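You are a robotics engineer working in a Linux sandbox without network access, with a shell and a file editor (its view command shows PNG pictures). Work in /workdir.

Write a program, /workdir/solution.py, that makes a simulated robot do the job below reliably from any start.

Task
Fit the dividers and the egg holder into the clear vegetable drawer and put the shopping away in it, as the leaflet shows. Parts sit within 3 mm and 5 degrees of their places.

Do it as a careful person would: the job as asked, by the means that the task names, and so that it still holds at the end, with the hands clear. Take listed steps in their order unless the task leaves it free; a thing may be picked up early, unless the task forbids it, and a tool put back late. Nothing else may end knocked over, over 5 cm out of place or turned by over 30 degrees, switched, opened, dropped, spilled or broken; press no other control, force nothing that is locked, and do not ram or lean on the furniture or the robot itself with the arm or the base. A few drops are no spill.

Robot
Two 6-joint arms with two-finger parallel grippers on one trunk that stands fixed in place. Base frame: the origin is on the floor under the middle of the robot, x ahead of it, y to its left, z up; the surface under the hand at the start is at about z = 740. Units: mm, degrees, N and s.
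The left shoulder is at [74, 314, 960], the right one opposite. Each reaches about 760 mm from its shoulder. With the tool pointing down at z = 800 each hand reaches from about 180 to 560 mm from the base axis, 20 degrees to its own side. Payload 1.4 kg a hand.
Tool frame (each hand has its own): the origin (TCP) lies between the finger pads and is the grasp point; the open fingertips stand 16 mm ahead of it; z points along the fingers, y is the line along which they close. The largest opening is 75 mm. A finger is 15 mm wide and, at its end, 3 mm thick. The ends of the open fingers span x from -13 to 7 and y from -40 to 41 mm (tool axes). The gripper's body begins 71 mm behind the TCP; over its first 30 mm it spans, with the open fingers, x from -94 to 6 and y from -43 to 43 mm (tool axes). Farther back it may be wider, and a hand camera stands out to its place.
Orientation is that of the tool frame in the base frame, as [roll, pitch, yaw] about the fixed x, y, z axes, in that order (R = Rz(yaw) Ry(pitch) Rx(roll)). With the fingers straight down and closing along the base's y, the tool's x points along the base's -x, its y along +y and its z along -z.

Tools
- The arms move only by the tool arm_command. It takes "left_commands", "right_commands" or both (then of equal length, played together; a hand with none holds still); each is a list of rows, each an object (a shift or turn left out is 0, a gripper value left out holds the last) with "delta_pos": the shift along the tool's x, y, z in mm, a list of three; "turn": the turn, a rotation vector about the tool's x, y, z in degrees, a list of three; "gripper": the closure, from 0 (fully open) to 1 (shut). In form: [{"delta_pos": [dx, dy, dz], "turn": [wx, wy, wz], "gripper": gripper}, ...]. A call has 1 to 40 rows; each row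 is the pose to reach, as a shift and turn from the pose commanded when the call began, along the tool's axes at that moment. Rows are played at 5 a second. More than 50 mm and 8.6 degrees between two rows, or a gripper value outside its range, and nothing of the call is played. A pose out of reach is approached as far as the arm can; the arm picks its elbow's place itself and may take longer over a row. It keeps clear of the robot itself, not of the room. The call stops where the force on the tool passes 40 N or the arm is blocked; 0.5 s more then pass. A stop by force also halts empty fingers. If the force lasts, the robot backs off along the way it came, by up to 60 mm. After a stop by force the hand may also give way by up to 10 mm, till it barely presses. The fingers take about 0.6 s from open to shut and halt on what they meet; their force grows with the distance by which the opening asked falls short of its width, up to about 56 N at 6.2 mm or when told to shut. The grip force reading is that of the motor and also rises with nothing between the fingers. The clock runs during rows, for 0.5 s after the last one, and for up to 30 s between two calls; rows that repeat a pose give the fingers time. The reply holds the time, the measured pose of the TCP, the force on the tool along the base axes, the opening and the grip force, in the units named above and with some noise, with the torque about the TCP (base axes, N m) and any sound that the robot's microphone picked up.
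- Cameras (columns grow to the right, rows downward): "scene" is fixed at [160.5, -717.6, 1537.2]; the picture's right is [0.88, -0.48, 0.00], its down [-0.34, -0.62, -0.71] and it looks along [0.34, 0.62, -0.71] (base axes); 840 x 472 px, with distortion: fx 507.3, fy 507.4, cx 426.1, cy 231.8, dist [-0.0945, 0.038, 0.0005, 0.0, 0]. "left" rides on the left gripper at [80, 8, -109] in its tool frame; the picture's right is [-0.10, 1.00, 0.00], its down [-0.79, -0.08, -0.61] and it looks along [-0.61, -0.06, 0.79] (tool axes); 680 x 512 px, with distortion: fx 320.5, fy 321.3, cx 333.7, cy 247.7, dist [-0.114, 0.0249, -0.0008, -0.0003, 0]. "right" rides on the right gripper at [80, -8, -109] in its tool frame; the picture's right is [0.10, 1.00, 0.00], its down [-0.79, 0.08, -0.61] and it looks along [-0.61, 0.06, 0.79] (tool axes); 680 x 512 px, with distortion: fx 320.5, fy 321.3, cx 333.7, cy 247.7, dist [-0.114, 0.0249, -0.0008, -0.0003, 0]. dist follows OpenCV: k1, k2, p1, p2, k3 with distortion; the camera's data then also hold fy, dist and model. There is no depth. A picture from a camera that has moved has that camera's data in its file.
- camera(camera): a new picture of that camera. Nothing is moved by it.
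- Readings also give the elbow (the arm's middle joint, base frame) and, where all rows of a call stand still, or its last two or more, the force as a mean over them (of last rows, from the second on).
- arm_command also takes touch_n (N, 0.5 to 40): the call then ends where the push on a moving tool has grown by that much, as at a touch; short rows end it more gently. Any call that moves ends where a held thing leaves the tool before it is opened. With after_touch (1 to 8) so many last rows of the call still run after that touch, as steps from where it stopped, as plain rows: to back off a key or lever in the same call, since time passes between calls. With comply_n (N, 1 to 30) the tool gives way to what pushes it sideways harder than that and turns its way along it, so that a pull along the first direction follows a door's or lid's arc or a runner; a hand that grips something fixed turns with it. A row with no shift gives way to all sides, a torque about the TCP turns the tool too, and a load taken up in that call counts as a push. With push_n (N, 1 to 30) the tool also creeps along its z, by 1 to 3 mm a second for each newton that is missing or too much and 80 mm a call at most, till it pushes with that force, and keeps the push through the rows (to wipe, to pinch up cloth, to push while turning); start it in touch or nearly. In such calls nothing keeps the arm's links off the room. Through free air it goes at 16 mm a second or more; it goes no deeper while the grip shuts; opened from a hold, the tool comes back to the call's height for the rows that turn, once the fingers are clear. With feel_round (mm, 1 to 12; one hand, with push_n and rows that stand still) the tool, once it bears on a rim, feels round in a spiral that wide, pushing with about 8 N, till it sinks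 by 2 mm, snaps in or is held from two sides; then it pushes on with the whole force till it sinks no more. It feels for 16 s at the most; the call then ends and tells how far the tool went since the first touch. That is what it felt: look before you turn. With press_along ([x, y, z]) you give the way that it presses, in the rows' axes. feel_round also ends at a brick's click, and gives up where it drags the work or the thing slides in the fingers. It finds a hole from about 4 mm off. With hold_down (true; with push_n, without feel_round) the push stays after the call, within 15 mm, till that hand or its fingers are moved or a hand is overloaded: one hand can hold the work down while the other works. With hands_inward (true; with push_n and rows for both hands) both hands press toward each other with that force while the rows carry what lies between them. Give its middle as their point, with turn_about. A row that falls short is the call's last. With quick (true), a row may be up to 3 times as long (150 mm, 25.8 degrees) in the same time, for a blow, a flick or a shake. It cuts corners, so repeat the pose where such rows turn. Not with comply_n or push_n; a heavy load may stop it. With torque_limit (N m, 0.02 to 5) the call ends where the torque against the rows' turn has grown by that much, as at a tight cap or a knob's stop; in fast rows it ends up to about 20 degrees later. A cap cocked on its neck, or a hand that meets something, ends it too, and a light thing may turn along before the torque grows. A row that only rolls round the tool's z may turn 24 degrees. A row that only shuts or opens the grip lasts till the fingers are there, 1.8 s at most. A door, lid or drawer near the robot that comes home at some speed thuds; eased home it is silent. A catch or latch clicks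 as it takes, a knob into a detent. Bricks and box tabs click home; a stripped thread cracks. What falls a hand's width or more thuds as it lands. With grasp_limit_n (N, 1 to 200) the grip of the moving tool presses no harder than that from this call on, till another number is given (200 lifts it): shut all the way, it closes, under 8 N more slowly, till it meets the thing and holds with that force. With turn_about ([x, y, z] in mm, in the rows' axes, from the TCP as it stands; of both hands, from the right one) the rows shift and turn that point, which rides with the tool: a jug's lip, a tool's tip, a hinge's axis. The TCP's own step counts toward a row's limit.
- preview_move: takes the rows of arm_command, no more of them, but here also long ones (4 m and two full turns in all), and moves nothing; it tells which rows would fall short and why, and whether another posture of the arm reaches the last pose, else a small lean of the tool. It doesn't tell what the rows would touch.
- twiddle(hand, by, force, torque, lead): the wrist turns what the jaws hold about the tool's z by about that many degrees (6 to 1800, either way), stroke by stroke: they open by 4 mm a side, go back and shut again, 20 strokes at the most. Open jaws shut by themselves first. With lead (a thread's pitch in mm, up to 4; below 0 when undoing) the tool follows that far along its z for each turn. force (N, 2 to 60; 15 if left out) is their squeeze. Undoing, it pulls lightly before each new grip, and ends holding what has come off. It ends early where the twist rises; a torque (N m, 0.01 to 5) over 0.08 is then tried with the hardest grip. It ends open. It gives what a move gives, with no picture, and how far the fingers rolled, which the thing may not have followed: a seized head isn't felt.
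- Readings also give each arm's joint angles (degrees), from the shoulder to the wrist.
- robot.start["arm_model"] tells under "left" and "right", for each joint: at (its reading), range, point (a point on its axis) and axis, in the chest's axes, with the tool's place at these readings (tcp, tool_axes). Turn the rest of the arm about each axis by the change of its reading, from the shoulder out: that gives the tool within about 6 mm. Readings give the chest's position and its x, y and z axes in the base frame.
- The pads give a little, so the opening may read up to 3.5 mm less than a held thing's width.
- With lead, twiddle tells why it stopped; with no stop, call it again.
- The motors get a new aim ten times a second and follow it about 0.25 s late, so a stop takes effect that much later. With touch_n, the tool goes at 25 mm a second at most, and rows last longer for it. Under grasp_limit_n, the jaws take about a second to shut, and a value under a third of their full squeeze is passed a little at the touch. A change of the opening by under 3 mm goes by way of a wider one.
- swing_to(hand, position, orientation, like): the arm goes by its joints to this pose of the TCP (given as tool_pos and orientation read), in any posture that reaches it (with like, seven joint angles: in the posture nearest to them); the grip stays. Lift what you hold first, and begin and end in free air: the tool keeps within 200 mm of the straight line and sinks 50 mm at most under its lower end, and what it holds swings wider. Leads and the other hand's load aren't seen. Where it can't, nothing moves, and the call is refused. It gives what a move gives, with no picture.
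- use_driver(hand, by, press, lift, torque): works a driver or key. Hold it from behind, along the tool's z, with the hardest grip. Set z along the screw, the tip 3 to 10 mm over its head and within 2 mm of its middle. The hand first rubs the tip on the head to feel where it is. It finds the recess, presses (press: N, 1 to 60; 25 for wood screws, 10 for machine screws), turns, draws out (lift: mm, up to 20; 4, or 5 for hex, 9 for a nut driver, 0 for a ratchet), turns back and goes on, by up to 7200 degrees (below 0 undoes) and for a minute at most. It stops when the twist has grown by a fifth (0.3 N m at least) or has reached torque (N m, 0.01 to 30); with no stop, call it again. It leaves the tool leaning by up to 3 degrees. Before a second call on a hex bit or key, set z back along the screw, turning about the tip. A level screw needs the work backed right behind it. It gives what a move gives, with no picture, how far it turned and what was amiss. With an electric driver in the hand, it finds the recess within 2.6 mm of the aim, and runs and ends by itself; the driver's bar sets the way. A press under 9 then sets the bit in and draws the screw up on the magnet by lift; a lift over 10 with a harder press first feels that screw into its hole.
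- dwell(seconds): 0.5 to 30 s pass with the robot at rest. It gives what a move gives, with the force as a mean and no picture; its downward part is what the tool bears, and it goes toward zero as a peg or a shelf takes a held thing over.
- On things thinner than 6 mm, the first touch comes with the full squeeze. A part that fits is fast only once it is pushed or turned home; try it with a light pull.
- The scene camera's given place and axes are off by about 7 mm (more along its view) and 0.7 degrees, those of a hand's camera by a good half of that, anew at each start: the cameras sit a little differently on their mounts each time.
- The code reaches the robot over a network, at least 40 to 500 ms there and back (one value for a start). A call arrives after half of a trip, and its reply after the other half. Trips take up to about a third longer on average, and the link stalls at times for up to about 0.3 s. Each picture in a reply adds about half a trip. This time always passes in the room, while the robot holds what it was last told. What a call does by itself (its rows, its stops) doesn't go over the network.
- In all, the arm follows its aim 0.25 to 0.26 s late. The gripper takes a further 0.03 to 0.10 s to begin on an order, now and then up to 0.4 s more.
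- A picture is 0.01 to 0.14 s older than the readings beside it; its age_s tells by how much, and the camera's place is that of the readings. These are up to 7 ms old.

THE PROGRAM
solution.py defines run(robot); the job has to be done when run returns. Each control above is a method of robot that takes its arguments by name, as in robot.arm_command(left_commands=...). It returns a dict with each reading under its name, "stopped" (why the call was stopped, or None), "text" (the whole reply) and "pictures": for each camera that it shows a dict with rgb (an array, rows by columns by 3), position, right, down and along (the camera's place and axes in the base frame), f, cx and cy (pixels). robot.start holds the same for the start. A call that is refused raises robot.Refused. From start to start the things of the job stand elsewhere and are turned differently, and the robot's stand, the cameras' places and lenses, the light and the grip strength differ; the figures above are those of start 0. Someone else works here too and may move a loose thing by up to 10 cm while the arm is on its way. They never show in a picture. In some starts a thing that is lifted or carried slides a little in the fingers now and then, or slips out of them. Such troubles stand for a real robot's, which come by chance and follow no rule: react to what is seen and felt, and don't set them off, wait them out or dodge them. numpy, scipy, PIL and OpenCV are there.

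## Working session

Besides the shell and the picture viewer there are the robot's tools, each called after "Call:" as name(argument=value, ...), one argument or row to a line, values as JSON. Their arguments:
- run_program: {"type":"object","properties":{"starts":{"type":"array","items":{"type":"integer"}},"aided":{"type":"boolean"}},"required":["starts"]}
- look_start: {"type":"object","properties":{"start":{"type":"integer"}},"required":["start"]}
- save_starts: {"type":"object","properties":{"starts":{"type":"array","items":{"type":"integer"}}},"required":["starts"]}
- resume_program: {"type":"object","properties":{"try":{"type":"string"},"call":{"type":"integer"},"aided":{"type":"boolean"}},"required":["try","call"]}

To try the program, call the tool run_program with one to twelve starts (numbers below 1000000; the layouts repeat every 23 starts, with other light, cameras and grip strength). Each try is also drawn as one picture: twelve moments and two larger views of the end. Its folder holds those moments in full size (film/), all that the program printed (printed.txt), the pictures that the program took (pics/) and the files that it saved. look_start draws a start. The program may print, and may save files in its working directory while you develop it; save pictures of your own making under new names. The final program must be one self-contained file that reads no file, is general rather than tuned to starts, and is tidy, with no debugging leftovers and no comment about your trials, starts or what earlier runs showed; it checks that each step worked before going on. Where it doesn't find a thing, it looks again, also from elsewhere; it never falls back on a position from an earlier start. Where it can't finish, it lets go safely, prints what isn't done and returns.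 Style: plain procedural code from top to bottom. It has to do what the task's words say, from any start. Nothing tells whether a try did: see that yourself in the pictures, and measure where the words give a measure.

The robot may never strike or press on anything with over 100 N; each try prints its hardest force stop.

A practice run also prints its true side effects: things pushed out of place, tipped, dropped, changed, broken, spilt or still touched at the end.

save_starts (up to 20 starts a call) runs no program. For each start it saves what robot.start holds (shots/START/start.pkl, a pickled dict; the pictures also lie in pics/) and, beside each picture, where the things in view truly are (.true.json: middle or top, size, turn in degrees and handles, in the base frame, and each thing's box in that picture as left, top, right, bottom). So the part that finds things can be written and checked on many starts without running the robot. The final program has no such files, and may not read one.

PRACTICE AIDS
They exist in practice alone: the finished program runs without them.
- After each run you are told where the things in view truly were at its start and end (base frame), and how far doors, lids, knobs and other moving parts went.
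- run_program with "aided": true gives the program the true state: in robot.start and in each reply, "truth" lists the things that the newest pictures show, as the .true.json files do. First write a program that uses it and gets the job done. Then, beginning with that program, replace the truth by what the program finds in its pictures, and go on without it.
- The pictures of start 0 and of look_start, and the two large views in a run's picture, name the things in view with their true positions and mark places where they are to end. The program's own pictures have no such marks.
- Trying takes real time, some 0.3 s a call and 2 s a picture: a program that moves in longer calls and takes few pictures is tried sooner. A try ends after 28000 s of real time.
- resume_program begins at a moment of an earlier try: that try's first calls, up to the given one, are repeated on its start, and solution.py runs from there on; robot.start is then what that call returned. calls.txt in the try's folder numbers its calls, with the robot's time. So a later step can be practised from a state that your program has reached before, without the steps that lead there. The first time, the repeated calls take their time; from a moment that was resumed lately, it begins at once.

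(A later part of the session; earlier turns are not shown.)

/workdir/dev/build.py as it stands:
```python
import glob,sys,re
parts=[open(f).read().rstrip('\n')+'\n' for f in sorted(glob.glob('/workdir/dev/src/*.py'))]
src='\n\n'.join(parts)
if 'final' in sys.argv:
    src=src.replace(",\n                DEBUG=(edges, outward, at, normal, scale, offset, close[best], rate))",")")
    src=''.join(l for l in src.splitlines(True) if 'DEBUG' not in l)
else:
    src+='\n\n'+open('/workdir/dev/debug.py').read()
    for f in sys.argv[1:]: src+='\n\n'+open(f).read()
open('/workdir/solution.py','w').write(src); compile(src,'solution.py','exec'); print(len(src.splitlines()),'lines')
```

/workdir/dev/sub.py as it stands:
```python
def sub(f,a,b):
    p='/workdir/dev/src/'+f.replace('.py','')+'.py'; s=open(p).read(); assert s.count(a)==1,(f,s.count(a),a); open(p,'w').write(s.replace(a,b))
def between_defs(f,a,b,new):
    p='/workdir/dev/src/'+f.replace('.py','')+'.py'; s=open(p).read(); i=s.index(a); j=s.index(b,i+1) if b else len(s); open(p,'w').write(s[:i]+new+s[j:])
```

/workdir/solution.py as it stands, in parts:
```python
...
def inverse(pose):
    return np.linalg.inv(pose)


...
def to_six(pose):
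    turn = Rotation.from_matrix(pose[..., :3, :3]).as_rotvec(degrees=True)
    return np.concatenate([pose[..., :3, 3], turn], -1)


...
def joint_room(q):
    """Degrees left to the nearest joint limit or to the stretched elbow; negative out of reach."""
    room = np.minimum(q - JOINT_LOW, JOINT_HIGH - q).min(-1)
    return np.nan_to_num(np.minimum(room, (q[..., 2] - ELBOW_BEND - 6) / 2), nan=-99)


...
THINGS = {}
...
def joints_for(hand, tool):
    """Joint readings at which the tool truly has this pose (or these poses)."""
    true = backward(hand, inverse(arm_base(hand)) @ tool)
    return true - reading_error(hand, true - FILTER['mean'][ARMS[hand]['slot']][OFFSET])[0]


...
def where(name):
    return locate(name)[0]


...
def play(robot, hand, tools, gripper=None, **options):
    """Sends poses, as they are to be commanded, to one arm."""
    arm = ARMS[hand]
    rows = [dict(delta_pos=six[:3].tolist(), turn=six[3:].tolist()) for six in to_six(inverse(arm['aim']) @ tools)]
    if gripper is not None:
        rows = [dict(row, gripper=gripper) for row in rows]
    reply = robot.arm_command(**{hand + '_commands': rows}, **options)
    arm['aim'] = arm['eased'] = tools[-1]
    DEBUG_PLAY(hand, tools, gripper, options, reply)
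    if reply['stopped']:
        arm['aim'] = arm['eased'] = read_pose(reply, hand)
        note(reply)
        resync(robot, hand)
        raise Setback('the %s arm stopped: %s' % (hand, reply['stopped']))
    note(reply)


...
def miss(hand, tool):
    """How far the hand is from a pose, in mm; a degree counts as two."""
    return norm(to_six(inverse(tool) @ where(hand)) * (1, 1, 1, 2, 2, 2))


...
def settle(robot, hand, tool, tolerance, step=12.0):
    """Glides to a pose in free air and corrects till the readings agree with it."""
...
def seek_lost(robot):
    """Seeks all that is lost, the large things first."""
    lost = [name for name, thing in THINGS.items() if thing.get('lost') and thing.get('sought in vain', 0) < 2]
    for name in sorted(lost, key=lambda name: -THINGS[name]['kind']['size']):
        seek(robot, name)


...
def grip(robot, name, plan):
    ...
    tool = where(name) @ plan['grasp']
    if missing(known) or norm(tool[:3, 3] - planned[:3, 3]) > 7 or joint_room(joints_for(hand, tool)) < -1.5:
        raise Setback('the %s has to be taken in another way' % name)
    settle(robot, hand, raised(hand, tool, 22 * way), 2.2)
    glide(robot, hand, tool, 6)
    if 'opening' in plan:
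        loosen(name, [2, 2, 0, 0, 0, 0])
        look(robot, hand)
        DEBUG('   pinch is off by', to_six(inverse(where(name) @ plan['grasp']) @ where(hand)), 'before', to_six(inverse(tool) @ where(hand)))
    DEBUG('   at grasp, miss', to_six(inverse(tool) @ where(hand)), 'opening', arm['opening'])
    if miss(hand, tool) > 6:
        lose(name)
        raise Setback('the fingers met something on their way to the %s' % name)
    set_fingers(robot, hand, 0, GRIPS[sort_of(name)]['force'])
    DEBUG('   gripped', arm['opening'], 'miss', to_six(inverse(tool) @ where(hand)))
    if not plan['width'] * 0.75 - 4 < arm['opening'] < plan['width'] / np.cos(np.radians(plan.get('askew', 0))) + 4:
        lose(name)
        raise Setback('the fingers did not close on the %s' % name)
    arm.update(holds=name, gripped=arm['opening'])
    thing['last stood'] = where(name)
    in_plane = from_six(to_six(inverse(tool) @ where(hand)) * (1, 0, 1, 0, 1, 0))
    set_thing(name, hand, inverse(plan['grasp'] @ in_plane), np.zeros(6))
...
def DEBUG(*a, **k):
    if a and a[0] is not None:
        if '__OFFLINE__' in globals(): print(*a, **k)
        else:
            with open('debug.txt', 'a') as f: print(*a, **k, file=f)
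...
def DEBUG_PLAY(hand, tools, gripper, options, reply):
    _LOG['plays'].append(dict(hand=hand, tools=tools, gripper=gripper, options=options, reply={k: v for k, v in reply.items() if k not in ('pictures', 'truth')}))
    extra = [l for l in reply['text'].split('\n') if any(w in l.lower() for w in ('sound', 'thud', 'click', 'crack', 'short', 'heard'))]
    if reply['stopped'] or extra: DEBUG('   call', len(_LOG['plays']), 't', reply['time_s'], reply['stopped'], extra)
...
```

```bash
cd /workdir; cat dev/src/30_filter.py; cat dev/slips.py
```

```text
# ---------------------------------------------------------------- the filter
# Its state is the error of each arm's readings and a small shift and turn of each thing. A thing
# hangs on a parent (nothing, a hand or another thing); the cameras are things without a shape.

FILTER = {}
THINGS = {}
ARMS = {}

# An arm's errors: joint offsets, sag per N m, and a part that changes with the posture.
OFFSET, SAG, PLAY = slice(0, 6), slice(6, 12), slice(12, 18)
PLAY_SD = np.array([0.07, 0.06, 0.06, 0.1, 0.1, 0.1])
ARM_SD = np.r_[0.8, 0.8, 0.8, 3, 3, 3, 0, 0.04, 0.07, 0.25, 0.3, 0, PLAY_SD]
USUAL_SAG = np.array([0, 0.06, 0, 0.55, 0.95, 0])
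PLAY_REACH = 25.0
# How far friction keeps each motor behind its aim, and backlash each joint behind its motor.
FRICTION_LAG = np.array([0.15, 0.41, 0.29, 0.22, 0.21, 0.23])
BACKLASH = np.array([0.1, 0.04, 0.03, 0.01, 0.08, 0.05])


def add_state(sd):
    """Adds independent values to the state; returns where they are."""
    count = len(FILTER['mean'])
    FILTER['mean'] = np.r_[FILTER['mean'], np.zeros(len(sd))]
    FILTER['cov'] = np.pad(FILTER['cov'], (0, len(sd)))
    where = slice(count, count + len(sd))
    FILTER['cov'][where, where] = np.diag(np.square(sd))
    return where


def set_thing(name, parent, pose, sd):
    """Says anew where a thing is relative to its parent, and how surely (along its own axes)."""
    if name not in THINGS:
        THINGS[name] = dict(kind=KINDS.get(sort_of(name)), slot=add_state(np.zeros(6)), moves=0)
    thing = THINGS[name]
    thing.update(parent=parent, base=pose)
    FILTER['mean'][thing['slot']] = 0
    FILTER['cov'][thing['slot']] = 0
    FILTER['cov'][:, thing['slot']] = 0
    loosen(name, sd)


def spread_of(name, sd, frame=None):
    """Shifts and turns along a thing's own axes that equal the given ones along those of a frame."""
    spread = np.diag(np.array(sd, float))
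    return spread if frame is None else np.linalg.solve(adjoint(where(name)), adjoint(frame) @ spread)


def loosen(name, sd, frame=None):
    """The thing may have moved by about so much, along its own axes or those of a frame."""
    slot, spread = THINGS[name]['slot'], spread_of(name, sd, frame)
    FILTER['cov'][slot, slot] += spread @ spread.T


def reading_error(hand, q):
    """How far the joints stand from their readings, and the torque that makes them sag."""
    errors = FILTER['mean'][ARMS[hand]['slot']]
    torque = gravity_torque(hand, q, ARMS[hand]['load'])
    kept = np.exp(-norm(q - ARMS[hand]['joints']) / PLAY_REACH)[..., None]
    return errors[OFFSET] + (USUAL_SAG + errors[SAG]) * torque + errors[PLAY] * kept, torque


def arm_base(hand):
    """Leads from where the arm is read to be to where its shoulder truly holds it."""
    return where(hand + ' shoulder') @ shift(*-SHOULDER[hand])


def true_tool(hand, q):
    return arm_base(hand) @ forward(hand, q + reading_error(hand, q)[0])


def joints_for(hand, tool):
    """Joint readings at which the tool truly has this pose (or these poses)."""
    true = backward(hand, inverse(arm_base(hand)) @ tool)
    return true - reading_error(hand, true - FILTER['mean'][ARMS[hand]['slot']][OFFSET])[0]


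def take_reading(hand, tool):
    """Notes the joint angles that a reading of the tool's pose stands for."""
    arm = ARMS[hand]
    q = backward(hand, tool)
    if np.isfinite(q).all():
        advance_arm(hand, q - BACKLASH * np.clip(np.nan_to_num(backward(hand, arm['aim']) - q) / FRICTION_LAG, -1, 1))


def advance_arm(hand, q):
    """Brings the filter to a new posture of the arm; what was known of the old one fades."""
    arm = ARMS[hand]
    kept = np.exp(-norm(q - arm['joints']) / PLAY_REACH)
    play = np.arange(arm['slot'].start, arm['slot'].stop)[PLAY]
    FILTER['mean'][play] *= kept
    FILTER['cov'][play] *= kept
    FILTER['cov'][:, play] *= kept
    FILTER['cov'][play, play] += (1 - kept ** 2) * PLAY_SD ** 2
    arm['joints'] = q


def locate(name, known=None):
    """The pose of a hand or thing in the base frame, and its twist for each value of the state."""
    known = {} if known is None else known
    if name in known:
        return known[name]
    pose, twist = np.eye(4), np.zeros((6, len(FILTER['mean'])))
    if name in ARMS:
        q = ARMS[name]['joints']
        error, torque = reading_error(name, q)
        links, axes = arm_links(name, q + error)
        pose, twist = locate(name + ' shoulder', known)
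        links, twist = pose @ shift(*-SHOULDER[name]) @ np.array(links), twist.copy()
        joints = np.stack([adjoint(link)[:, 3:] @ axis for link, axis in zip(links, axes)], 1)
        twist[:, ARMS[name]['slot']] = np.c_[joints, joints * torque, joints]
        pose = links[-1]
    elif name is not None:
        thing = THINGS[name]
        pose, twist = locate(thing['parent'], known)
        pose, twist = pose @ thing['base'] @ from_six(FILTER['mean'][thing['slot']]), twist.copy()
        twist[:, thing['slot']] += adjoint(pose)
    known[name] = pose, twist
    return known[name]


def where(name):
    return locate(name)[0]


def relative(name, parent):
    return inverse(where(parent)) @ where(name)


def doubt(name, other):
    """Standard deviation of a thing's pose relative to another one, along its own axes."""
    pose, twist = locate(name)
    change = np.linalg.solve(adjoint(pose), twist - locate(other)[1])
    return np.sqrt(np.diag(change @ FILTER['cov'] @ change.T).clip(0))


def hang_on(name, parent):
    """From now on the thing moves with another parent; what is known of its place is kept."""
    (pose, twist), (parent_pose, parent_twist) = locate(name), locate(parent)
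    thing = THINGS[name]
    change = np.eye(len(FILTER['mean']))
    change[thing['slot']] = np.linalg.solve(adjoint(pose), twist - parent_twist)
    FILTER['cov'] = change @ FILTER['cov'] @ change.T
    FILTER['mean'][thing['slot']] = 0
    thing.update(parent=parent, base=inverse(parent_pose) @ pose)


def unite(name, twin):
    """Two things are one and the same; the twin is forgotten."""
    (pose, twist), (twin_pose, twin_twist) = locate(name), locate(twin)
    change = np.linalg.solve(adjoint(pose), twist - twin_twist)
    shared = FILTER['cov'] @ change.T
    gain = shared @ inverse(change @ shared + np.diag(np.square([1, 1, 1, 0.3, 0.3, 0.3])))
    FILTER['mean'] += gain @ to_six(inverse(pose) @ twin_pose)
    FILTER['cov'] -= gain @ shared.T
    del THINGS[twin]


def read_pose(reply, hand):
    pose = shift(*reply[hand + '_tool_pos'])
    pose[:3, :3] = Rotation.from_euler('xyz', reply[hand + '_orientation'], degrees=True).as_matrix()
    return pose


def picture_pose(picture):
    u, _, v = np.linalg.svd(np.array([picture['right'], picture['down'], picture['along']]).T)
    pose = shift(*picture['position'])
    pose[:3, :3] = u @ v
    return pose


def start_filter(start):
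    THINGS.clear()
    FILTER.update(mean=np.zeros(0), cov=np.zeros((0, 0)))
    set_thing('scene camera', None, picture_pose(start['pictures']['scene']), [5, 5, 9, 0.5, 0.5, 0.5])
    set_thing('stand', None, shift(60, 0, 960) @ spin(Y, -0.6), [8, 5, 3, 0.3, 0.5, 0.3])
    for hand, side in SIDE.items():
        tool = read_pose(start, hand)
        q = backward(hand, tool)
        set_thing(hand + ' shoulder', 'stand', shift(0, 300 * side, 0), [3, 3, 2, 0.2, 0.2, 0])
        ARMS[hand] = dict(slot=add_state(ARM_SD), joints=q, aim=tool, droop=np.zeros(6),
                          opening=start[hand + '_grip_width'], holds=None, load=0.0, eased=tool)
        set_thing(hand + ' camera', hand, inverse(tool) @ picture_pose(start['pictures'][hand]), [3, 3, 5.5, 0.3, 0.3, 0.3])
        set_thing(hand + ' fingers', hand, np.eye(4), np.zeros(6))
        THINGS[hand + ' fingers']['kind'] = KINDS['fingers']


import pickle,glob,sys,numpy as np
for d in sorted(glob.glob('/workdir/runs/%s*/log.pkl'%sys.argv[1])):
    L=pickle.load(open(d,'rb'))
    for i,p in enumerate(L['plays']):
        if p['reply']['stopped']:
            h=p['hand']; pos=np.array(p['reply'][h+'_tool_pos'])
            before=[v for v in L['views'] if v['play']<=i][-1]; after=[v for v in L['views'] if v['play']>i][:3]
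            gp=np.array(L['plays'][i-1]['reply'][h+'_tool_pos'])
            held=after[0]['state']['things'] if after else {}
            lost=[n for n,t in held.items() if t.get('lost')]
            odd=[(x['name'],x['centre'],x['tilt']) for v in after[-1:] for x in v['truth'] or [] if np.hypot(*(np.array(x['centre'][:2])-pos[:2]))<60]
            print(d.split('/')[3],'call',i+1,p['reply']['stopped'][:60][14:],'rise %.0f'%(pos[2]-gp[2]),lost,pos.round(),odd)
```

```bash
cd /workdir; cat > /tmp/e.py <<'EOF'
exec(open('/workdir/dev/sub.py').read())
sub('80_job',"""        DEBUG('   pinch is off by', to_six(inverse(where(name) @ plan['grasp']) @ where(hand)), 'before', to_six(inverse(tool) @ where(hand)))
""","""        DEBUG('   pinch is off by', to_six(inverse(where(name) @ plan['grasp']) @ where(hand)), 'before', to_six(inverse(tool) @ where(hand)))
        better = where(name) @ plan['grasp']
        if 3.5 < miss(hand, better) < 10 and joint_room(joints_for(hand, better)) > -1.5:
            tool = better
            settle(robot, hand, tool, 3.5, 6)
""")
sub('60_motion',"""    DEBUG_PLAY(hand, tools, gripper, options, reply)
""","""    DEBUG_PLAY(hand, tools, gripper, options, reply)
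    if arm['holds'] and 'heard: crash' in reply['text']:
        THINGS[arm['holds']]['broken'] = True
""")
sub('70_survey',"""    \"\"\"Seeks all that is lost, the large things first.\"\"\"
    lost = [name for name, thing in THINGS.items() if thing.get('lost') and thing.get('sought in vain', 0) < 2]
""","""    \"\"\"Seeks all that is lost and still whole, the large things first.\"\"\"
    lost = [name for name, thing in THINGS.items()
            if thing.get('lost') and not thing.get('broken') and thing.get('sought in vain', 0) < 2]
""")
EOF
python3 /tmp/e.py; python3 dev/build.py; python3 -c "import ast;ast.parse(open('solution.py').read())"
```

```text
2343 lines
```

Call:
run_program(
  starts=[95,96,97,99,101,102,103,104],
  aided=true,
)

```text
start 95: the program ran to its end; ended at 1176 s after 660 calls; force stops 0; side effects: none; picture: runs/025_start95/film.png
truly, at the start (base frame, mm): vegetable drawer middle [483.0, -40.0, 782.0], turned -96.0 degrees; long divider middle [302.0, -85.0, 780.0], turned -93.0 degrees; cross divider middle [267.0, 52.0, 780.0], turned -93.0 degrees; cross divider middle [253.0, -218.0, 780.0], turned -93.0 degrees; short divider middle [260.0, -83.0, 780.0], turned -93.0 degrees; egg holder middle [391.0, 335.0, 765.0], turned 0.0 degrees; brown egg middle [512.0, 215.0, 779.0], turned -86.0 degrees; brown egg middle [516.0, 455.0, 768.0], turned -122.0 degrees; brown egg middle [601.0, 429.0, 768.0], turned -114.0 degrees; brown egg middle [664.0, 268.0, 768.0], turned -64.0 degrees; brown egg middle [574.0, 285.0, 779.0], turned -86.0 degrees; brown egg middle [569.0, 351.0, 779.0], turned -86.0 degrees; mandarin middle [477.0, -460.0, 760.0], turned 173.0 degrees; mandarin middle [562.0, -384.0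, 760.0], turned -30.0 degrees; mandarin middle [414.0, -310.0, 760.0], turned -156.0 degrees; mandarin middle [258.0, -350.0, 760.0], turned 106.0 degrees
truly, at the end (base frame, mm): vegetable drawer middle [484.0, -40.0, 782.0], turned -96.0 degrees; long divider middle [532.0, -46.0, 779.0], turned -96.0 degrees; cross divider middle [446.0, -99.0, 779.0], turned 174.0 degrees; cross divider middle [457.0, 25.0, 779.0], turned 174.0 degrees; short divider middle [565.0, -100.0, 779.0], turned 176.0 degrees; egg holder middle [464.0, 87.0, 769.0], turned -96.0 degrees; brown egg middle [420.0, 119.0, 781.0], turned 9.0 degrees; brown egg middle [513.0, 110.0, 782.0], turned -114.0 degrees; brown egg middle [467.0, 114.0, 781.0], turned 129.0 degrees; brown egg middle [462.0, 61.0, 782.0], turned -168.0 degrees; brown egg middle [414.0, 66.0, 782.0], turned 180.0 degrees; brown egg middle [508.0, 55.0, 783.0], turned 174.0 degrees; mandarin middle [421.0, -9.0, 764.0], turned -31.0 degrees; mandarin middle [483.0, -73.0, 764.0], turned -14.0 degrees; mandarin middle [488.0, -21.0, 764.0], turned -60.0 degrees; mandarin middle [419.0, -67.0, 764.0], turned 171.0 degrees
setback with the rice cake: the right arm stopped: stopped in row 9 (right hand): the held thing left the tool; the commanded pose is now the measured one
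setback with the radish: the left arm stopped: stopped in row 10 (left hand): the held thing left the tool; the commanded pose is now the measured one
everything is in its place
cpu 136 s, 279 MB, calls 492, views 164

start 96: the program ran to its end; ended at 1199 s after 612 calls; force stops 0; side effects: none; picture: runs/025_start96/film.png
truly, at the start (base frame, mm): vegetable drawer middle [520.0, 64.0, 782.0], turned -84.0 degrees; long divider middle [318.0, 34.0, 780.0], turned -96.0 degrees; cross divider middle [292.0, 173.0, 780.0], turned -96.0 degrees; cross divider middle [261.0, -96.0, 780.0], turned -96.0 degrees; short divider middle [276.0, 39.0, 780.0], turned -96.0 degrees; egg holder middle [390.0, 363.0, 765.0], turned -9.0 degrees; brown egg middle [425.0, 534.0, 768.0], turned 97.0 degrees; brown egg middle [502.0, 390.0, 779.0], turned -90.0 degrees; brown egg middle [617.0, 537.0, 768.0], turned 118.0 degrees; brown egg middle [568.0, 324.0, 779.0], turned -90.0 degrees; brown egg middle [642.0, 400.0, 768.0], turned -25.0 degrees; brown egg middle [642.0, 316.0, 768.0], turned 66.0 degrees; mandarin middle [548.0, -191.0, 760.0], turned -88.0 degrees; mandarin middle [607.0, -265.0, 760.0], turned 104.0 degrees; mandarin middle [490.0, -269.0, 760.0], turned -12.0 degrees; mandarin middle [720.0, -328.0, 760.0], turned -37.0 degrees
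truly, at the end (base frame, mm): vegetable drawer middle [520.0, 64.0, 782.0], turned -84.0 degrees; long divider middle [567.0, 68.0, 779.0], turned -84.0 degrees; cross divider middle [495.0, -2.0, 779.0], turned -174.0 degrees; cross divider middle [481.0, 122.0, 779.0], turned 6.0 degrees; short divider middle [613.0, 22.0, 779.0], turned -172.0 degrees; egg holder middle [474.0, 184.0, 769.0], turned -83.0 degrees; brown egg middle [518.0, 216.0, 781.0], turned 22.0 degrees; brown egg middle [424.0, 205.0, 782.0], turned -9.0 degrees; brown egg middle [477.0, 157.0, 781.0], turned 21.0 degrees; brown egg middle [430.0, 152.0, 781.0], turned 172.0 degrees; brown egg middle [470.0, 211.0, 782.0], turned 29.0 degrees; brown egg middle [523.0, 163.0, 782.0], turned 59.0 degrees; mandarin middle [530.0, 35.0, 764.0], turned -103.0 degrees; mandarin middle [453.0, 79.0, 764.0], turned -130.0 degrees; mandarin middle [460.0, 26.0, 764.0], turned 3.0 degrees; mandarin middle [524.0, 91.0, 764.0], turned 28.0 degrees
setback with the egg: the left arm stopped: stopped in row 6 (left hand): the held thing left the tool; the commanded pose is now the measured one
everything is in its place
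cpu 116 s, 255 MB, calls 459, views 150

start 97: the program ran to its end; ended at 1227 s after 628 calls; force stops 0; side effects: none; picture: runs/025_start97/film.png
truly, at the start (base frame, mm): vegetable drawer middle [517.0, -48.0, 782.0], turned -89.0 degrees; long divider middle [345.0, -77.0, 780.0], turned -91.0 degrees; cross divider middle [305.0, 58.0, 780.0], turned -91.0 degrees; cross divider middle [301.0, -212.0, 780.0], turned -91.0 degrees; short divider middle [303.0, -77.0, 780.0], turned -91.0 degrees; egg holder middle [437.0, 309.0, 765.0], turned 1.0 degrees; brown egg middle [565.0, 432.0, 768.0], turned -108.0 degrees; brown egg middle [548.0, 274.0, 779.0], turned -94.0 degrees; brown egg middle [425.0, 422.0, 768.0], turned 178.0 degrees; brown egg middle [609.0, 204.0, 779.0], turned -94.0 degrees; brown egg middle [614.0, 269.0, 779.0], turned -94.0 degrees; brown egg middle [707.0, 355.0, 768.0], turned 133.0 degrees; mandarin middle [421.0, -463.0, 760.0], turned -141.0 degrees; mandarin middle [613.0, -449.0, 760.0], turned 13.0 degrees; mandarin middle [520.0, -564.0, 760.0], turned -79.0 degrees; mandarin middle [353.0, -349.0, 760.0], turned -93.0 degrees
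truly, at the end (base frame, mm): vegetable drawer middle [517.0, -48.0, 782.0], turned -89.0 degrees; long divider middle [566.0, -47.0, 779.0], turned -90.0 degrees; cross divider middle [485.0, -110.0, 779.0], turned -179.0 degrees; cross divider middle [484.0, 14.0, 779.0], turned -179.0 degrees; short divider middle [604.0, -99.0, 779.0], turned -179.0 degrees; egg holder middle [483.0, 77.0, 769.0], turned -89.0 degrees; brown egg middle [531.0, 51.0, 782.0], turned -158.0 degrees; brown egg middle [436.0, 103.0, 781.0], turned -14.0 degrees; brown egg middle [529.0, 104.0, 783.0], turned 150.0 degrees; brown egg middle [483.0, 105.0, 782.0], turned -167.0 degrees; brown egg middle [437.0, 49.0, 781.0], turned 166.0 degrees; brown egg middle [483.0, 52.0, 782.0], turned 38.0 degrees; mandarin middle [448.0, -25.0, 764.0], turned 11.0 degrees; mandarin middle [517.0, -22.0, 764.0], turned 84.0 degrees; mandarin middle [519.0, -75.0, 764.0], turned -47.0 degrees; mandarin middle [451.0, -79.0, 764.0], turned -21.0 degrees
setback with the rice cake: the fingers met something on their way to the rice cake 1
setback with the rice cake: the right arm stopped: stopped in row 4 (right hand): the held thing left the tool; the commanded pose is now the measured one
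everything is in its place
cpu 150 s, 295 MB, calls 467, views 158

start 99: the program ran to its end; ended at 1015 s after 585 calls; force stops 0; side effects: none; picture: runs/025_start99/film.png
truly, at the start (base frame, mm): vegetable drawer middle [504.0, -177.0, 782.0], turned -92.0 degrees; long divider middle [323.0, -132.0, 780.0], turned -92.0 degrees; cross divider middle [286.0, 4.0, 780.0], turned -92.0 degrees; cross divider middle [276.0, -266.0, 780.0], turned -92.0 degrees; short divider middle [281.0, -131.0, 780.0], turned -92.0 degrees; egg holder middle [381.0, 191.0, 765.0], turned 5.0 degrees; brown egg middle [502.0, 124.0, 779.0], turned -90.0 degrees; brown egg middle [502.0, 190.0, 779.0], turned -90.0 degrees; brown egg middle [551.0, 355.0, 768.0], turned 151.0 degrees; brown egg middle [568.0, 124.0, 779.0], turned -90.0 degrees; brown egg middle [636.0, 171.0, 768.0], turned -167.0 degrees; brown egg middle [425.0, 314.0, 768.0], turned 175.0 degrees; mandarin middle [478.0, -561.0, 760.0], turned -10.0 degrees; mandarin middle [704.0, -494.0, 760.0], turned -70.0 degrees; mandarin middle [275.0, -639.0, 760.0], turned 53.0 degrees; mandarin middle [500.0, -676.0, 760.0], turned -179.0 degrees
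truly, at the end (base frame, mm): vegetable drawer middle [504.0, -177.0, 782.0], turned -92.0 degrees; long divider middle [553.0, -178.0, 779.0], turned -92.0 degrees; cross divider middle [470.0, -238.0, 779.0], turned 178.0 degrees; cross divider middle [473.0, -113.0, 779.0], turned 178.0 degrees; short divider middle [589.0, -231.0, 779.0], turned 178.0 degrees; egg holder middle [475.0, -51.0, 769.0], turned 88.0 degrees; brown egg middle [520.0, -79.0, 783.0], turned -90.0 degrees; brown egg middle [429.0, -22.0, 781.0], turned -47.0 degrees; brown egg middle [428.0, -76.0, 783.0], turned 60.0 degrees; brown egg middle [477.0, -23.0, 782.0], turned -165.0 degrees; brown egg middle [474.0, -77.0, 782.0], turned 134.0 degrees; brown egg middle [521.0, -25.0, 782.0], turned 138.0 degrees; mandarin middle [438.0, -147.0, 764.0], turned 168.0 degrees; mandarin middle [508.0, -145.0, 764.0], turned 17.0 degrees; mandarin middle [430.0, -203.0, 764.0], turned -89.0 degrees; mandarin middle [504.0, -203.0, 764.0], turned 161.0 degrees
again: the short divider does not go down
everything is in its place
cpu 149 s, 292 MB, calls 429, views 154

start 101: the program ran to its end; ended at 1225 s after 734 calls; force stops 0; side effects: none; picture: runs/025_start101/film.png
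truly, at the start (base frame, mm): vegetable drawer middle [494.0, -106.0, 782.0], turned -98.0 degrees; long divider middle [286.0, -78.0, 780.0], turned -88.0 degrees; cross divider middle [240.0, 55.0, 780.0], turned -88.0 degrees; cross divider middle [247.0, -215.0, 780.0], turned -88.0 degrees; short divider middle [244.0, -80.0, 780.0], turned -88.0 degrees; egg holder middle [383.0, 238.0, 765.0], turned -6.0 degrees; brown egg middle [495.0, 174.0, 779.0], turned -89.0 degrees; brown egg middle [413.0, 387.0, 768.0], turned -115.0 degrees; brown egg middle [493.0, 306.0, 779.0], turned -89.0 degrees; brown egg middle [666.0, 223.0, 768.0], turned 118.0 degrees; brown egg middle [619.0, 388.0, 768.0], turned -39.0 degrees; brown egg middle [524.0, 393.0, 768.0], turned 172.0 degrees; mandarin middle [644.0, -358.0, 760.0], turned -96.0 degrees; mandarin middle [698.0, -456.0, 760.0], turned -54.0 degrees; mandarin middle [572.0, -605.0, 760.0], turned -31.0 degrees; mandarin middle [556.0, -438.0, 760.0], turned -144.0 degrees
truly, at the end (base frame, mm): vegetable drawer middle [494.0, -106.0, 782.0], turned -98.0 degrees; long divider middle [542.0, -113.0, 779.0], turned -98.0 degrees; cross divider middle [451.0, -164.0, 779.0], turned 172.0 degrees; cross divider middle [471.0, -40.0, 779.0], turned 172.0 degrees; short divider middle [571.0, -169.0, 779.0], turned 172.0 degrees; egg holder middle [480.0, 25.0, 769.0], turned 80.0 degrees; brown egg middle [521.0, -9.0, 782.0], turned -113.0 degrees; brown egg middle [437.0, 59.0, 783.0], turned -96.0 degrees; brown egg middle [528.0, 44.0, 782.0], turned -79.0 degrees; brown egg middle [475.0, -1.0, 781.0], turned 35.0 degrees; brown egg middle [484.0, 52.0, 782.0], turned -145.0 degrees; brown egg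 middle [429.0, 7.0, 782.0], turned 67.0 degrees; mandarin middle [422.0, -121.0, 764.0], turned 86.0 degrees; mandarin middle [502.0, -80.0, 764.0], turned 47.0 degrees; mandarin middle [433.0, -67.0, 764.0], turned 111.0 degrees; mandarin middle [491.0, -134.0, 764.0], turned -147.0 degrees
setback with the bottle: the right arm stopped: stopped in row 7 (right hand): the held thing left the tool; the commanded pose is now the measured one
setback with the bottle: the right arm stopped: stopped in row 6 (right hand): the held thing left the tool; the commanded pose is now the measured one
everything is in its place
cpu 151 s, 274 MB, calls 545, views 185

start 102: the program ran to its end; ended at 1084 s after 1012 calls; force stops 0; side effects: none; picture: runs/025_start102/film.png
truly, at the start (base frame, mm): vegetable drawer middle [470.0, -119.0, 782.0], turned -88.0 degrees; long divider middle [281.0, -100.0, 780.0], turned -90.0 degrees; cross divider middle [240.0, 35.0, 780.0], turned -90.0 degrees; cross divider middle [238.0, -235.0, 780.0], turned -90.0 degrees; short divider middle [239.0, -100.0, 780.0], turned -90.0 degrees; egg holder middle [382.0, 258.0, 765.0], turned -177.0 degrees; brown egg middle [502.0, 174.0, 779.0], turned -90.0 degrees; brown egg middle [502.0, 240.0, 779.0], turned -90.0 degrees; brown egg middle [432.0, 137.0, 768.0], turned -76.0 degrees; brown egg middle [667.0, 308.0, 768.0], turned 120.0 degrees; brown egg middle [434.0, 385.0, 768.0], turned -99.0 degrees; brown egg middle [646.0, 205.0, 768.0], turned 175.0 degrees; mandarin middle [685.0, -480.0, 760.0], turned -35.0 degrees; mandarin middle [592.0, -417.0, 760.0], turned -81.0 degrees; mandarin middle [456.0, -373.0, 760.0], turned 83.0 degrees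; mandarin middle [286.0, -589.0, 760.0], turned 137.0 degrees
truly, at the end (base frame, mm): vegetable drawer middle [471.0, -118.0, 782.0], turned -88.0 degrees; long divider middle [443.0, -207.0, 827.0], turned 163.0 degrees; cross divider middle [241.0, 35.0, 780.0], turned -90.0 degrees; cross divider middle [240.0, -235.0, 780.0], turned -90.0 degrees; short divider middle [239.0, -100.0, 780.0], turned -90.0 degrees; egg holder middle [382.0, 258.0, 765.0], turned -177.0 degrees; brown egg middle [502.0, 174.0, 779.0], turned -90.0 degrees; brown egg middle [502.0, 240.0, 779.0], turned -90.0 degrees; brown egg middle [432.0, 137.0, 768.0], turned -76.0 degrees; brown egg middle [667.0, 308.0, 768.0], turned 120.0 degrees; brown egg middle [434.0, 385.0, 768.0], turned -99.0 degrees; brown egg middle [646.0, 205.0, 768.0], turned 175.0 degrees; mandarin middle [685.0, -480.0, 760.0], turned -35.0 degrees; mandarin middle [592.0, -417.0, 760.0], turned -81.0 degrees; mandarin middle [456.0, -373.0, 760.0], turned 83.0 degrees; mandarin middle [286.0, -589.0, 760.0], turned 137.0 degrees

again: the long divider is not seen over its place
setback with the long divider: the long divider is not seen over its place
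again: the long divider is not seen over its place
again: the long divider is not seen over its place
setback with the long divider: the long divider is not seen over its place
again: the long divider is not seen over its place
again: the long divider is not seen over its place
setback with the long divider: the long divider is not seen over its place
again: the long divider is not seen over its place
again: the long divider is not seen over its place
setback with the long divider: the long divider is not seen over its place
again: the long divider is not seen over its place
again: the long divider is not seen over its place
setback with the long divider: the long divider is not seen over its place
again: the long divider is not seen over its place
again: the long divider is not seen over its place
setback with the long divider: the long divider is not seen over its place
again: the long divider is not seen over its place
again: the long divider is not seen over its place
setback with the long divider: the long divider is not seen over its place
again: the long divider is not seen over its place
again: the long divider is not seen over its place
setback with the long divider: the long divider is not seen over its place
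again: the long divider is not seen over its place
again: the long divider is not seen over its place
setback with the long divider: the long divider is not seen over its place
again: the long divider is not seen over its place
again: the long divider is not seen over its place
setback with the long divider: the long divider is not seen over its place
again: the long divider is not seen over its place
again: the long divider is not seen over its place
setback with the long divider: the long divider is not seen over its place
again: the long divider is not seen over its place
again: the long divider is not seen over its place
setback with the long divider: the long divider is not seen over its place
again: the long divider is not seen over its place
again: the long divider is not seen over its place
given up: the long divider is not seen over its place
not done: long divider, short divider, cross divider 1, cross divider 2, egg holder, egg 1, egg 2, egg 3, egg 4, egg 5, egg 6, mandarin 1, mandarin 2, mandarin 3, mandarin 4, rice cake 1, rice cake 2, radish 1, bottle 1, bottle 2
cpu 131 s, 326 MB, calls 555, views 455

start 103: the program ran to its end; ended at 1399 s after 1059 calls; force stops 0; side effects: none; picture: runs/025_start103/film.png
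truly, at the start (base frame, mm): vegetable drawer middle [473.0, -62.0, 782.0], turned -89.0 degrees; long divider middle [310.0, -47.0, 780.0], turned -90.0 degrees; cross divider middle [269.0, 88.0, 780.0], turned -90.0 degrees; cross divider middle [268.0, -182.0, 780.0], turned -90.0 degrees; short divider middle [268.0, -47.0, 780.0], turned -90.0 degrees; egg holder middle [381.0, 297.0, 765.0], turned -5.0 degrees; brown egg middle [642.0, 162.0, 768.0], turned -100.0 degrees; brown egg middle [492.0, 294.0, 779.0], turned -91.0 degrees; brown egg middle [636.0, 419.0, 768.0], turned -104.0 degrees; brown egg middle [650.0, 255.0, 768.0], turned -76.0 degrees; brown egg middle [505.0, 442.0, 768.0], turned -19.0 degrees; brown egg middle [654.0, 341.0, 768.0], turned -99.0 degrees; mandarin middle [632.0, -494.0, 760.0], turned -177.0 degrees; mandarin middle [700.0, -357.0, 760.0], turned 49.0 degrees; mandarin middle [553.0, -567.0, 760.0], turned -75.0 degrees; mandarin middle [557.0, -337.0, 760.0], turned 46.0 degrees
truly, at the end (base frame, mm): vegetable drawer middle [472.0, -61.0, 782.0], turned -89.0 degrees; long divider middle [433.0, -156.0, 827.0], turned 171.0 degrees; cross divider middle [269.0, 88.0, 780.0], turned -90.0 degrees; cross divider middle [268.0, -182.0, 780.0], turned -90.0 degrees; short divider middle [268.0, -47.0, 780.0], turned -90.0 degrees; egg holder middle [381.0, 297.0, 765.0], turned -5.0 degrees; brown egg middle [642.0, 162.0, 768.0], turned -100.0 degrees; brown egg middle [492.0, 294.0, 779.0], turned -91.0 degrees; brown egg middle [636.0, 419.0, 768.0], turned -104.0 degrees; brown egg middle [650.0, 255.0, 768.0], turned -76.0 degrees; brown egg middle [505.0, 442.0, 768.0], turned -19.0 degrees; brown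 egg middle [654.0, 341.0, 768.0], turned -99.0 degrees; mandarin middle [632.0, -494.0, 760.0], turned -177.0 degrees; mandarin middle [700.0, -357.0, 760.0], turned 49.0 degrees; mandarin middle [553.0, -567.0, 760.0], turned -75.0 degrees; mandarin middle [557.0, -337.0, 760.0], turned 46.0 degrees

again: the long divider is not seen over its place
setback with the long divider: the long divider is not seen over its place
again: the long divider is not seen over its place
again: the long divider is not seen over its place
setback with the long divider: the long divider is not seen over its place
again: the long divider is not seen over its place
again: the long divider is not seen over its place
setback with the long divider: the long divider is not seen over its place
again: the long divider is not seen over its place
again: the long divider is not seen over its place
setback with the long divider: the long divider is not seen over its place
again: the long divider is not seen over its place
again: the long divider is not seen over its place
setback with the long divider: the long divider is not seen over its place
again: the long divider is not seen over its place
again: the long divider is not seen over its place
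setback with the long divider: the long divider is not seen over its place
again: the long divider is not seen over its place
again: the long divider is not seen over its place
setback with the long divider: the long divider is not seen over its place
again: the long divider is not seen over its place
again: the long divider is not seen over its place
setback with the long divider: the long divider is not seen over its place
again: the long divider is not seen over its place
again: the long divider is not seen over its place
setback with the long divider: the long divider is not seen over its place
again: the long divider is not seen over its place
again: the long divider is not seen over its place
setback with the long divider: the long divider is not seen over its place
again: the long divider is not seen over its place
again: the long divider is not seen over its place
setback with the long divider: the long divider is not seen over its place
again: the long divider is not seen over its place
again: the long divider is not seen over its place
setback with the long divider: the long divider is not seen over its place
again: the long divider is not seen over its place
again: the long divider is not seen over its place
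given up: the long divider is not seen over its place
not done: long divider, short divider, cross divider 1, cross divider 2, egg holder, egg 1, egg 2, egg 3, egg 4, egg 5, egg 6, mandarin 1, mandarin 2, mandarin 3, mandarin 4, rice cake 1, rice cake 2, radish 1, bottle 1, bottle 2
cpu 143 s, 325 MB, calls 610, views 446

start 104: the program ran to its end; ended at 1070 s after 648 calls; force stops 0; side effects: none; picture: runs/025_start104/film.png
truly, at the start (base frame, mm): vegetable drawer middle [468.0, -49.0, 782.0], turned -90.0 degrees; long divider middle [291.0, -78.0, 780.0], turned -93.0 degrees; cross divider middle [257.0, 59.0, 780.0], turned -93.0 degrees; cross divider middle [242.0, -211.0, 780.0], turned -93.0 degrees; short divider middle [249.0, -76.0, 780.0], turned -93.0 degrees; egg holder middle [372.0, 259.0, 765.0], turned -19.0 degrees; brown egg middle [499.0, 211.0, 779.0], turned -88.0 degrees; brown egg middle [640.0, 378.0, 768.0], turned 95.0 degrees; brown egg middle [412.0, 427.0, 768.0], turned -120.0 degrees; brown egg middle [650.0, 315.0, 768.0], turned -88.0 degrees; brown egg middle [596.0, 443.0, 768.0], turned -7.0 degrees; brown egg middle [530.0, 443.0, 768.0], turned 83.0 degrees; mandarin middle [568.0, -341.0, 760.0], turned 156.0 degrees; mandarin middle [278.0, -551.0, 760.0], turned 154.0 degrees; mandarin middle [712.0, -355.0, 760.0], turned -43.0 degrees; mandarin middle [369.0, -584.0, 760.0], turned 161.0 degrees
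truly, at the end (base frame, mm): vegetable drawer middle [468.0, -49.0, 782.0], turned -90.0 degrees; long divider middle [516.0, -49.0, 779.0], turned -90.0 degrees; cross divider middle [436.0, -111.0, 779.0], turned -180.0 degrees; cross divider middle [434.0, 14.0, 779.0], turned -180.0 degrees; short divider middle [553.0, -100.0, 779.0], turned -180.0 degrees; egg holder middle [433.0, 76.0, 769.0], turned -90.0 degrees; brown egg middle [480.0, 103.0, 781.0], turned -45.0 degrees; brown egg middle [434.0, 103.0, 782.0], turned -13.0 degrees; brown egg middle [386.0, 103.0, 781.0], turned -104.0 degrees; brown egg middle [434.0, 49.0, 783.0], turned -180.0 degrees; brown egg middle [387.0, 48.0, 782.0], turned -69.0 degrees; brown egg middle [479.0, 49.0, 782.0], turned 40.0 degrees; mandarin middle [467.0, -78.0, 764.0], turned 157.0 degrees; mandarin middle [393.0, -75.0, 764.0], turned -112.0 degrees; mandarin middle [472.0, -21.0, 764.0], turned 17.0 degrees; mandarin middle [400.0, -19.0, 764.0], turned -37.0 degrees
again: the long divider does not go down
again: the cross divider 2 does not go down
setback with the egg: the egg 6 is not where it was
setback with the egg: the left arm stopped: stopped in row 8 (left hand): the held thing left the tool; the commanded pose is now the measured one
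everything is in its place
cpu 145 s, 253 MB, calls 477, views 168
```

```bash
cd /workdir; head -60 runs/025_start102/debug.txt | cut -c1-260; echo ======; head -60 runs/025_start103/debug.txt | cut -c1-260
```

```text
leaflet 0.81(692,-162,740,6,t0) 0.58(702,-180,740,8,t0) 0.41(712,-156,740,2,t0) 0.41(687,-108,740,8,t0) 0.38(682,-84,740,8,t0)
rack 0.75(286,-108,740,90,t0) 0.64(286,-84,740,90,t0) 0.55(286,-132,740,90,t0) 0.53(286,-60,740,90,t0) 0.50(286,-4,740,90,t0)
egg holder 0.76(390,260,740,96,t0) 0.42(385,305,740,96,t0) 0.36(335,255,740,96,t0) 0.32(365,280,740,0,t0) 0.30(370,240,740,0,t0)
carton 0.71(540,240,740,88,t0) 0.42(510,275,740,0,t0) 0.42(540,305,740,88,t0) 0.36(545,260,740,88,t0) 0.28(540,285,740,88,t0)
radish 1 0.56(275,270,740,-87,t0) 0.44(275,290,740,-87,t0) 0.32(270,310,740,-87,t0) 0.29(265,-420,740,-136,t0) 0.20(255,275,740,-96,t0)
rice cake 1 0.63(415,-625,740,40,t0) 0.54(290,-395,740,48,t0) 0.36(275,-410,740,40,t0) 0.22(430,-640,740,72,t0) 0.08(235,310,740,176,t0) 0.06(235,280,740,176,t0)
bottle 1 0.73(435,-475,740,0,t0) 0.66(780,-460,740,0,t0) 0.26(435,-455,740,0,t0) 0.19(445,-495,740,0,t0) 0.11(715,-445,740,0,t0) 0.08(405,-455,740,0,t0)
mandarin 1 0.70(685,-485,740,0,t0) 0.66(595,-420,740,0,t0) 0.61(460,-385,740,0,t0) 0.56(285,-595,740,0,t0) 0.44(705,-490,740,0,t0) 0.30(285,-615,740,0,t0) 0.21(615,-425,740,0,t0) 0.19(575,-425,740,0,t0)
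  v0 l: 
  v1 l: 
  v2 l: !man3=0.13/0.9/8
  v3 l: 
  v4 l: 
  v5 l: 
  v6 l: 
  v7 l: 
  strays {'rice cake 2': np.float64(0.29)}
  v8 r: !lonr=0.00/0.0/16 !cro2=0.04/0.2/16
  strays {'long divider': np.float64(0.87), 'cross divider 1': np.float64(0.28), 'cross divider 2': np.float64(0.21), 'rice cake 1': np.float64(0.15), 'short divider': np.float64(0.2), 'mandarin 4': np.float64(0.43)}
  v9 r: !leat=0.14/0.4/14 !carn=0.19/1.4/134 !eggr=0.11/0.7/40 !ric2=0.17/1.0/63 !man3=0.13/0.6/10 !bot1=0.12/0.4/33
  strays {'leaflet': np.float64(0.62), 'long divider': np.float64(0.04), 'carton': np.float64(0.38), 'egg holder': np.float64(0.41), 'cross divider 1': np.float64(0.45)}
  v10 r: !rad1=0.16/0.4/66 !man2=0.15/0.1/17 !man3=0.16/0.4/8 !bot2=0.01/0.0/12
  strays {'carton': np.float64(0.45)}
  v11 r: !bot2=0.00/0.1/15
  strays {'short divider': np.float64(0.45)}
  v12 r: !rad1=0.10/0.5/34
  strays {'bottle 2': np.float64(0.25)}
  v13 r: 
  strays {'drawer': np.float64(0.4), 'rice cake 1': np.float64(0.29), 'mandarin 1': np.float64(0.36), 'mandarin 2': np.float64(0.41), 'mandarin 3': np.float64(0.32), 'bottle 1': np.float64(0.12), 'bottle 2': np.float64(0.3)}
  v14 r: 
  strays {'drawer': np.float64(0.01), 'rice cake 1': np.float64(0.39), 'mandarin 1': np.float64(0.25), 'mandarin 2': np.float64(0.31), 'bottle 2': np.float64(0.29)}
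  v15 r: !bot1=0.25/1.0/15
egg 1 0.74(508,237,751,89,t0) 0.73(507,171,751,89,t0) 0.65(435,135,740,0,t0) 0.57(440,385,740,0,t0) 0.57(675,305,740,0,t0) 0.56(655,205,740,0,t0) 0.26(635,205,740,0,t0) 0.22(650,300,740,0,t0) 0.19(695,310,740,0,t0) 0.19(675,205,740,0,t0)
  strays {'egg holder': np.float64(0.83)}
  v0 l: 
  strays {'cross divider 1': np.float64(0.71)}
  v1 l: 
  strays {'rice cake 1': np.float64(0.57), 'bottle 1': np.float64(0.53)}
  v2 l: !cro1=0.13/1.0/18 !man4=0.39/0.5/9
  strays {'drawer': np.float64(0.71), 'carton': np.float64(0.56), 'egg 5': np.float64(0.22), 'egg 6': np.float64(0.18), 'bottle 2': np.float64(0.2)}
  v3 l: !man1=0.32/1.0/19 !man2=0.31/0.6/14 !bot1=0.21/0.6/10
  strays {'leaflet': np.float64(0.69), 'long divider': np.float64(0.35)}
  v4 l: !shor=0.08/0.7/30
  v5 l: 
  v6 l: 
  v7 l: 
  strays {'mandarin 3': np.float64(0.39), 'mandarin 4': np.float64(0.15)}
  v8 r: !lonr=0.25/1.1/15 !cro2=0.11/0.8/16
  strays {'carton': np.float64(0.25), 'rice cake 1': np.float64(0.12), 'mandarin 4': np.float64(0.4), 'egg 2': np.float64(0.33), 'bottle 1': np.float64(0.07)}
  v9 r: !leat=0.14/0.2/13 !eggr=0.77/5.4/39 !ric2=0.16/0.7/64 !man3=0.16/0.2/14 !egg1=0.33/0.9/19 !egg3=0.36/1.0/12 !egg5=0.30/0.4/21 !egg6=0.29/0.6/22
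  strays {'leaflet': np.float64(0.61), 'long divider': np.float64(0.24), 'carton': np.float64(0.27), 'egg holder': np.float64(0.47), 'cross divider 1': np.float64(0.45)}
  v10 r: !man2=0.19/1.1/14 !man3=0.14/0.3/10 !egg3=0.41/1.6/24 !egg4=0.29/0.7/23 !egg6=0.21/0.4/23 !bot2=0.00/0.1/13
  strays {'leaflet': np.float64(0.45), 'carton': np.float64(0.4), 'egg holder': np.float64(0.5), 'egg 2': np.float64(0.24), 'egg 3': np.float64(0.22)}
  v11 r: !egg4=0.27/0.2/30 !egg5=0.39/0.8/23 !bot2=0.00/0.1/17
  strays {'radish 1': np.float64(0.09), 'cross divider 1': np.float64(0.44)}
  v12 r: !egg4=0.40/0.5/15
  strays {'bottle 2': np.float64(0.26)}
  v13 r: 
  strays {'drawer': np.float64(0.4), 'rice cake 1': np.float64(0.28), 'mandarin 1': np.float64(0.31), 'mandarin 2': np.float64(0.39), 'mandarin 3': np.float64(0.34), 'bottle 1': np.float64(0.5), 'bottle 2': np.float64(0.3)}
  v14 r: 
======
leaflet 0.85(715,-24,740,2,t0) 0.57(710,11,740,2,t0) 0.49(715,-72,740,0,t0) 0.45(715,-132,740,0,t0) 0.44(715,-96,740,0,t0)
rack 0.84(318,-44,740,90,t0) 0.67(314,-68,740,90,t0) 0.62(314,-92,740,88,t0) 0.61(318,-20,740,88,t0) 0.60(318,12,740,88,t0)
egg holder 0.78(385,295,740,88,t0) 0.33(365,320,740,176,t0) 0.33(365,280,740,176,t0) 0.31(340,305,740,80,t0) 0.27(405,315,740,176,t0)
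carton 0.74(530,290,740,88,t0) 0.41(535,355,740,88,t0) 0.40(495,260,740,176,t0) 0.39(530,310,740,88,t0) 0.37(505,325,740,0,t0)
radish 1 0.58(280,345,740,-96,t0) 0.41(275,325,740,-87,t0) 0.35(330,-575,740,-144,t0) 0.35(280,365,740,-96,t0) 0.24(280,385,740,88,t0)
rice cake 1 0.70(350,-350,740,168,t0) 0.69(355,-560,740,40,t0) 0.39(370,-350,740,168,t0) 0.18(710,-775,740,136,t0) 0.16(725,-790,740,136,t0) 0.11(745,-780,740,144,t0)
bottle 1 0.83(530,-480,740,0,t0) 0.82(630,-605,740,0,t0) 0.19(650,-600,740,0,t0) 0.11(595,-570,740,0,t0) 0.11(495,-465,740,0,t0)
mandarin 1 0.78(700,-360,740,0,t0) 0.78(635,-500,740,0,t0) 0.78(555,-570,740,0,t0) 0.75(565,-340,740,0,t0) 0.33(720,-360,740,0,t0) 0.27(620,-485,740,0,t0) 0.23(540,-555,740,0,t0) 0.18(655,-500,740,0,t0)
  v0 l: 
  strays {'leaflet': np.float64(0.67), 'carton': np.float64(0.84), 'egg holder': np.float64(0.85)}
  v1 l: 
  strays {'drawer': np.float64(0.78), 'carton': np.float64(0.84), 'cross divider 1': np.float64(0.32)}
  v2 l: !eggr=0.93/5.4/68
  v3 l: 
  v4 l: 
  v5 l: 
  v6 l: 
  v7 l: 
  v8 r: 
  v9 r: 
  v10 r: 
  v11 r: 
  v12 r: !rad1=0.26/0.5/18
  v13 r: 
  v14 r: 
  v15 r: 
egg 1 0.78(501,292,750,88,t0) 0.68(650,160,740,0,t0) 0.61(650,420,740,0,t0) 0.59(515,440,740,0,t0) 0.58(665,340,740,0,t0) 0.58(660,255,740,0,t0) 0.28(640,250,740,0,t0) 0.28(630,415,740,0,t0) 0.27(645,330,740,0,t0) 0.18(685,340,740,0,t0)
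  v0 l: 
  v1 l: 
  v2 l: 
  v3 l: 
  v4 l: 
  strays {'egg 3': np.float64(0.31)}
  v5 l: 
  v6 l: 
  v7 l: 
  v8 r: 
  v9 r: 
  v10 r: 
  v11 r: 
  v12 r: !rad1=0.33/0.3/19
  v13 r: 
  v14 r: 
  v15 r: 
>> long divider to drawer right cost 0.3 [0.2 0.  0. ] at [317. -48.] grasp [-1.81  0.   59.15] tilt 25 call 35 view 16
  v16 r: drar=0.76/1.5/149
  v17 r: drar=0.72/1.0/167
   at grasp, miss [ 1.54  0.9   0.92 -0.19  0.13  0.24] opening 26.2
   gripped 3.5 miss [ 1.37  1.22  0.41 -0.17  0.16  0.2 ]
  v18 r: drar=0.72/1.5/189
  v19 l: drar=0.82/1.1/142 lonr=0.75/3.0/148
   slid [ 2.63 -0.12 -0.17  1.44  0.05 -0.57] doubt [0.34 0.35 0.39 0.33 0.13 0.18] cost 0.0 ['right', 'left'] True
  v20 l: drar=0.81/0.8/134 lonr=0.78/4.3/156
   stage 88 off [ 0.07 -2.09 -1.55  0.07 -0.57 -1.  ] doubt [0.35 0.4  0.35 0.28 0.12 0.15] True
  v21 l: drar=0.82/0.4/137 lonr=0.78/1.1/161
   stage 88 off [ 0.56 -0.37 -1.3   0.56 -0.97 -0.83] doubt [0.35 0.37 0.33 0.26 0.11 0.14] True
  v22 l: drar=0.82/0.2/141 lonr=0.73/0.8/157
   stage 72 off [0.36 1.45 2.05 0.36 0.34 1.01] doubt [0.36 0.41 0.35 0.25 0.12 0.14] True
  v23 l: drar=0.82/0.8/144 lonr=0.72/1.3/162
   stage 72 off [-0.86 -0.16 -0.01 -0.86 -0.    0.76] doubt [0.35 0.39 0.35 0.24 0.12 0.14] True
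```

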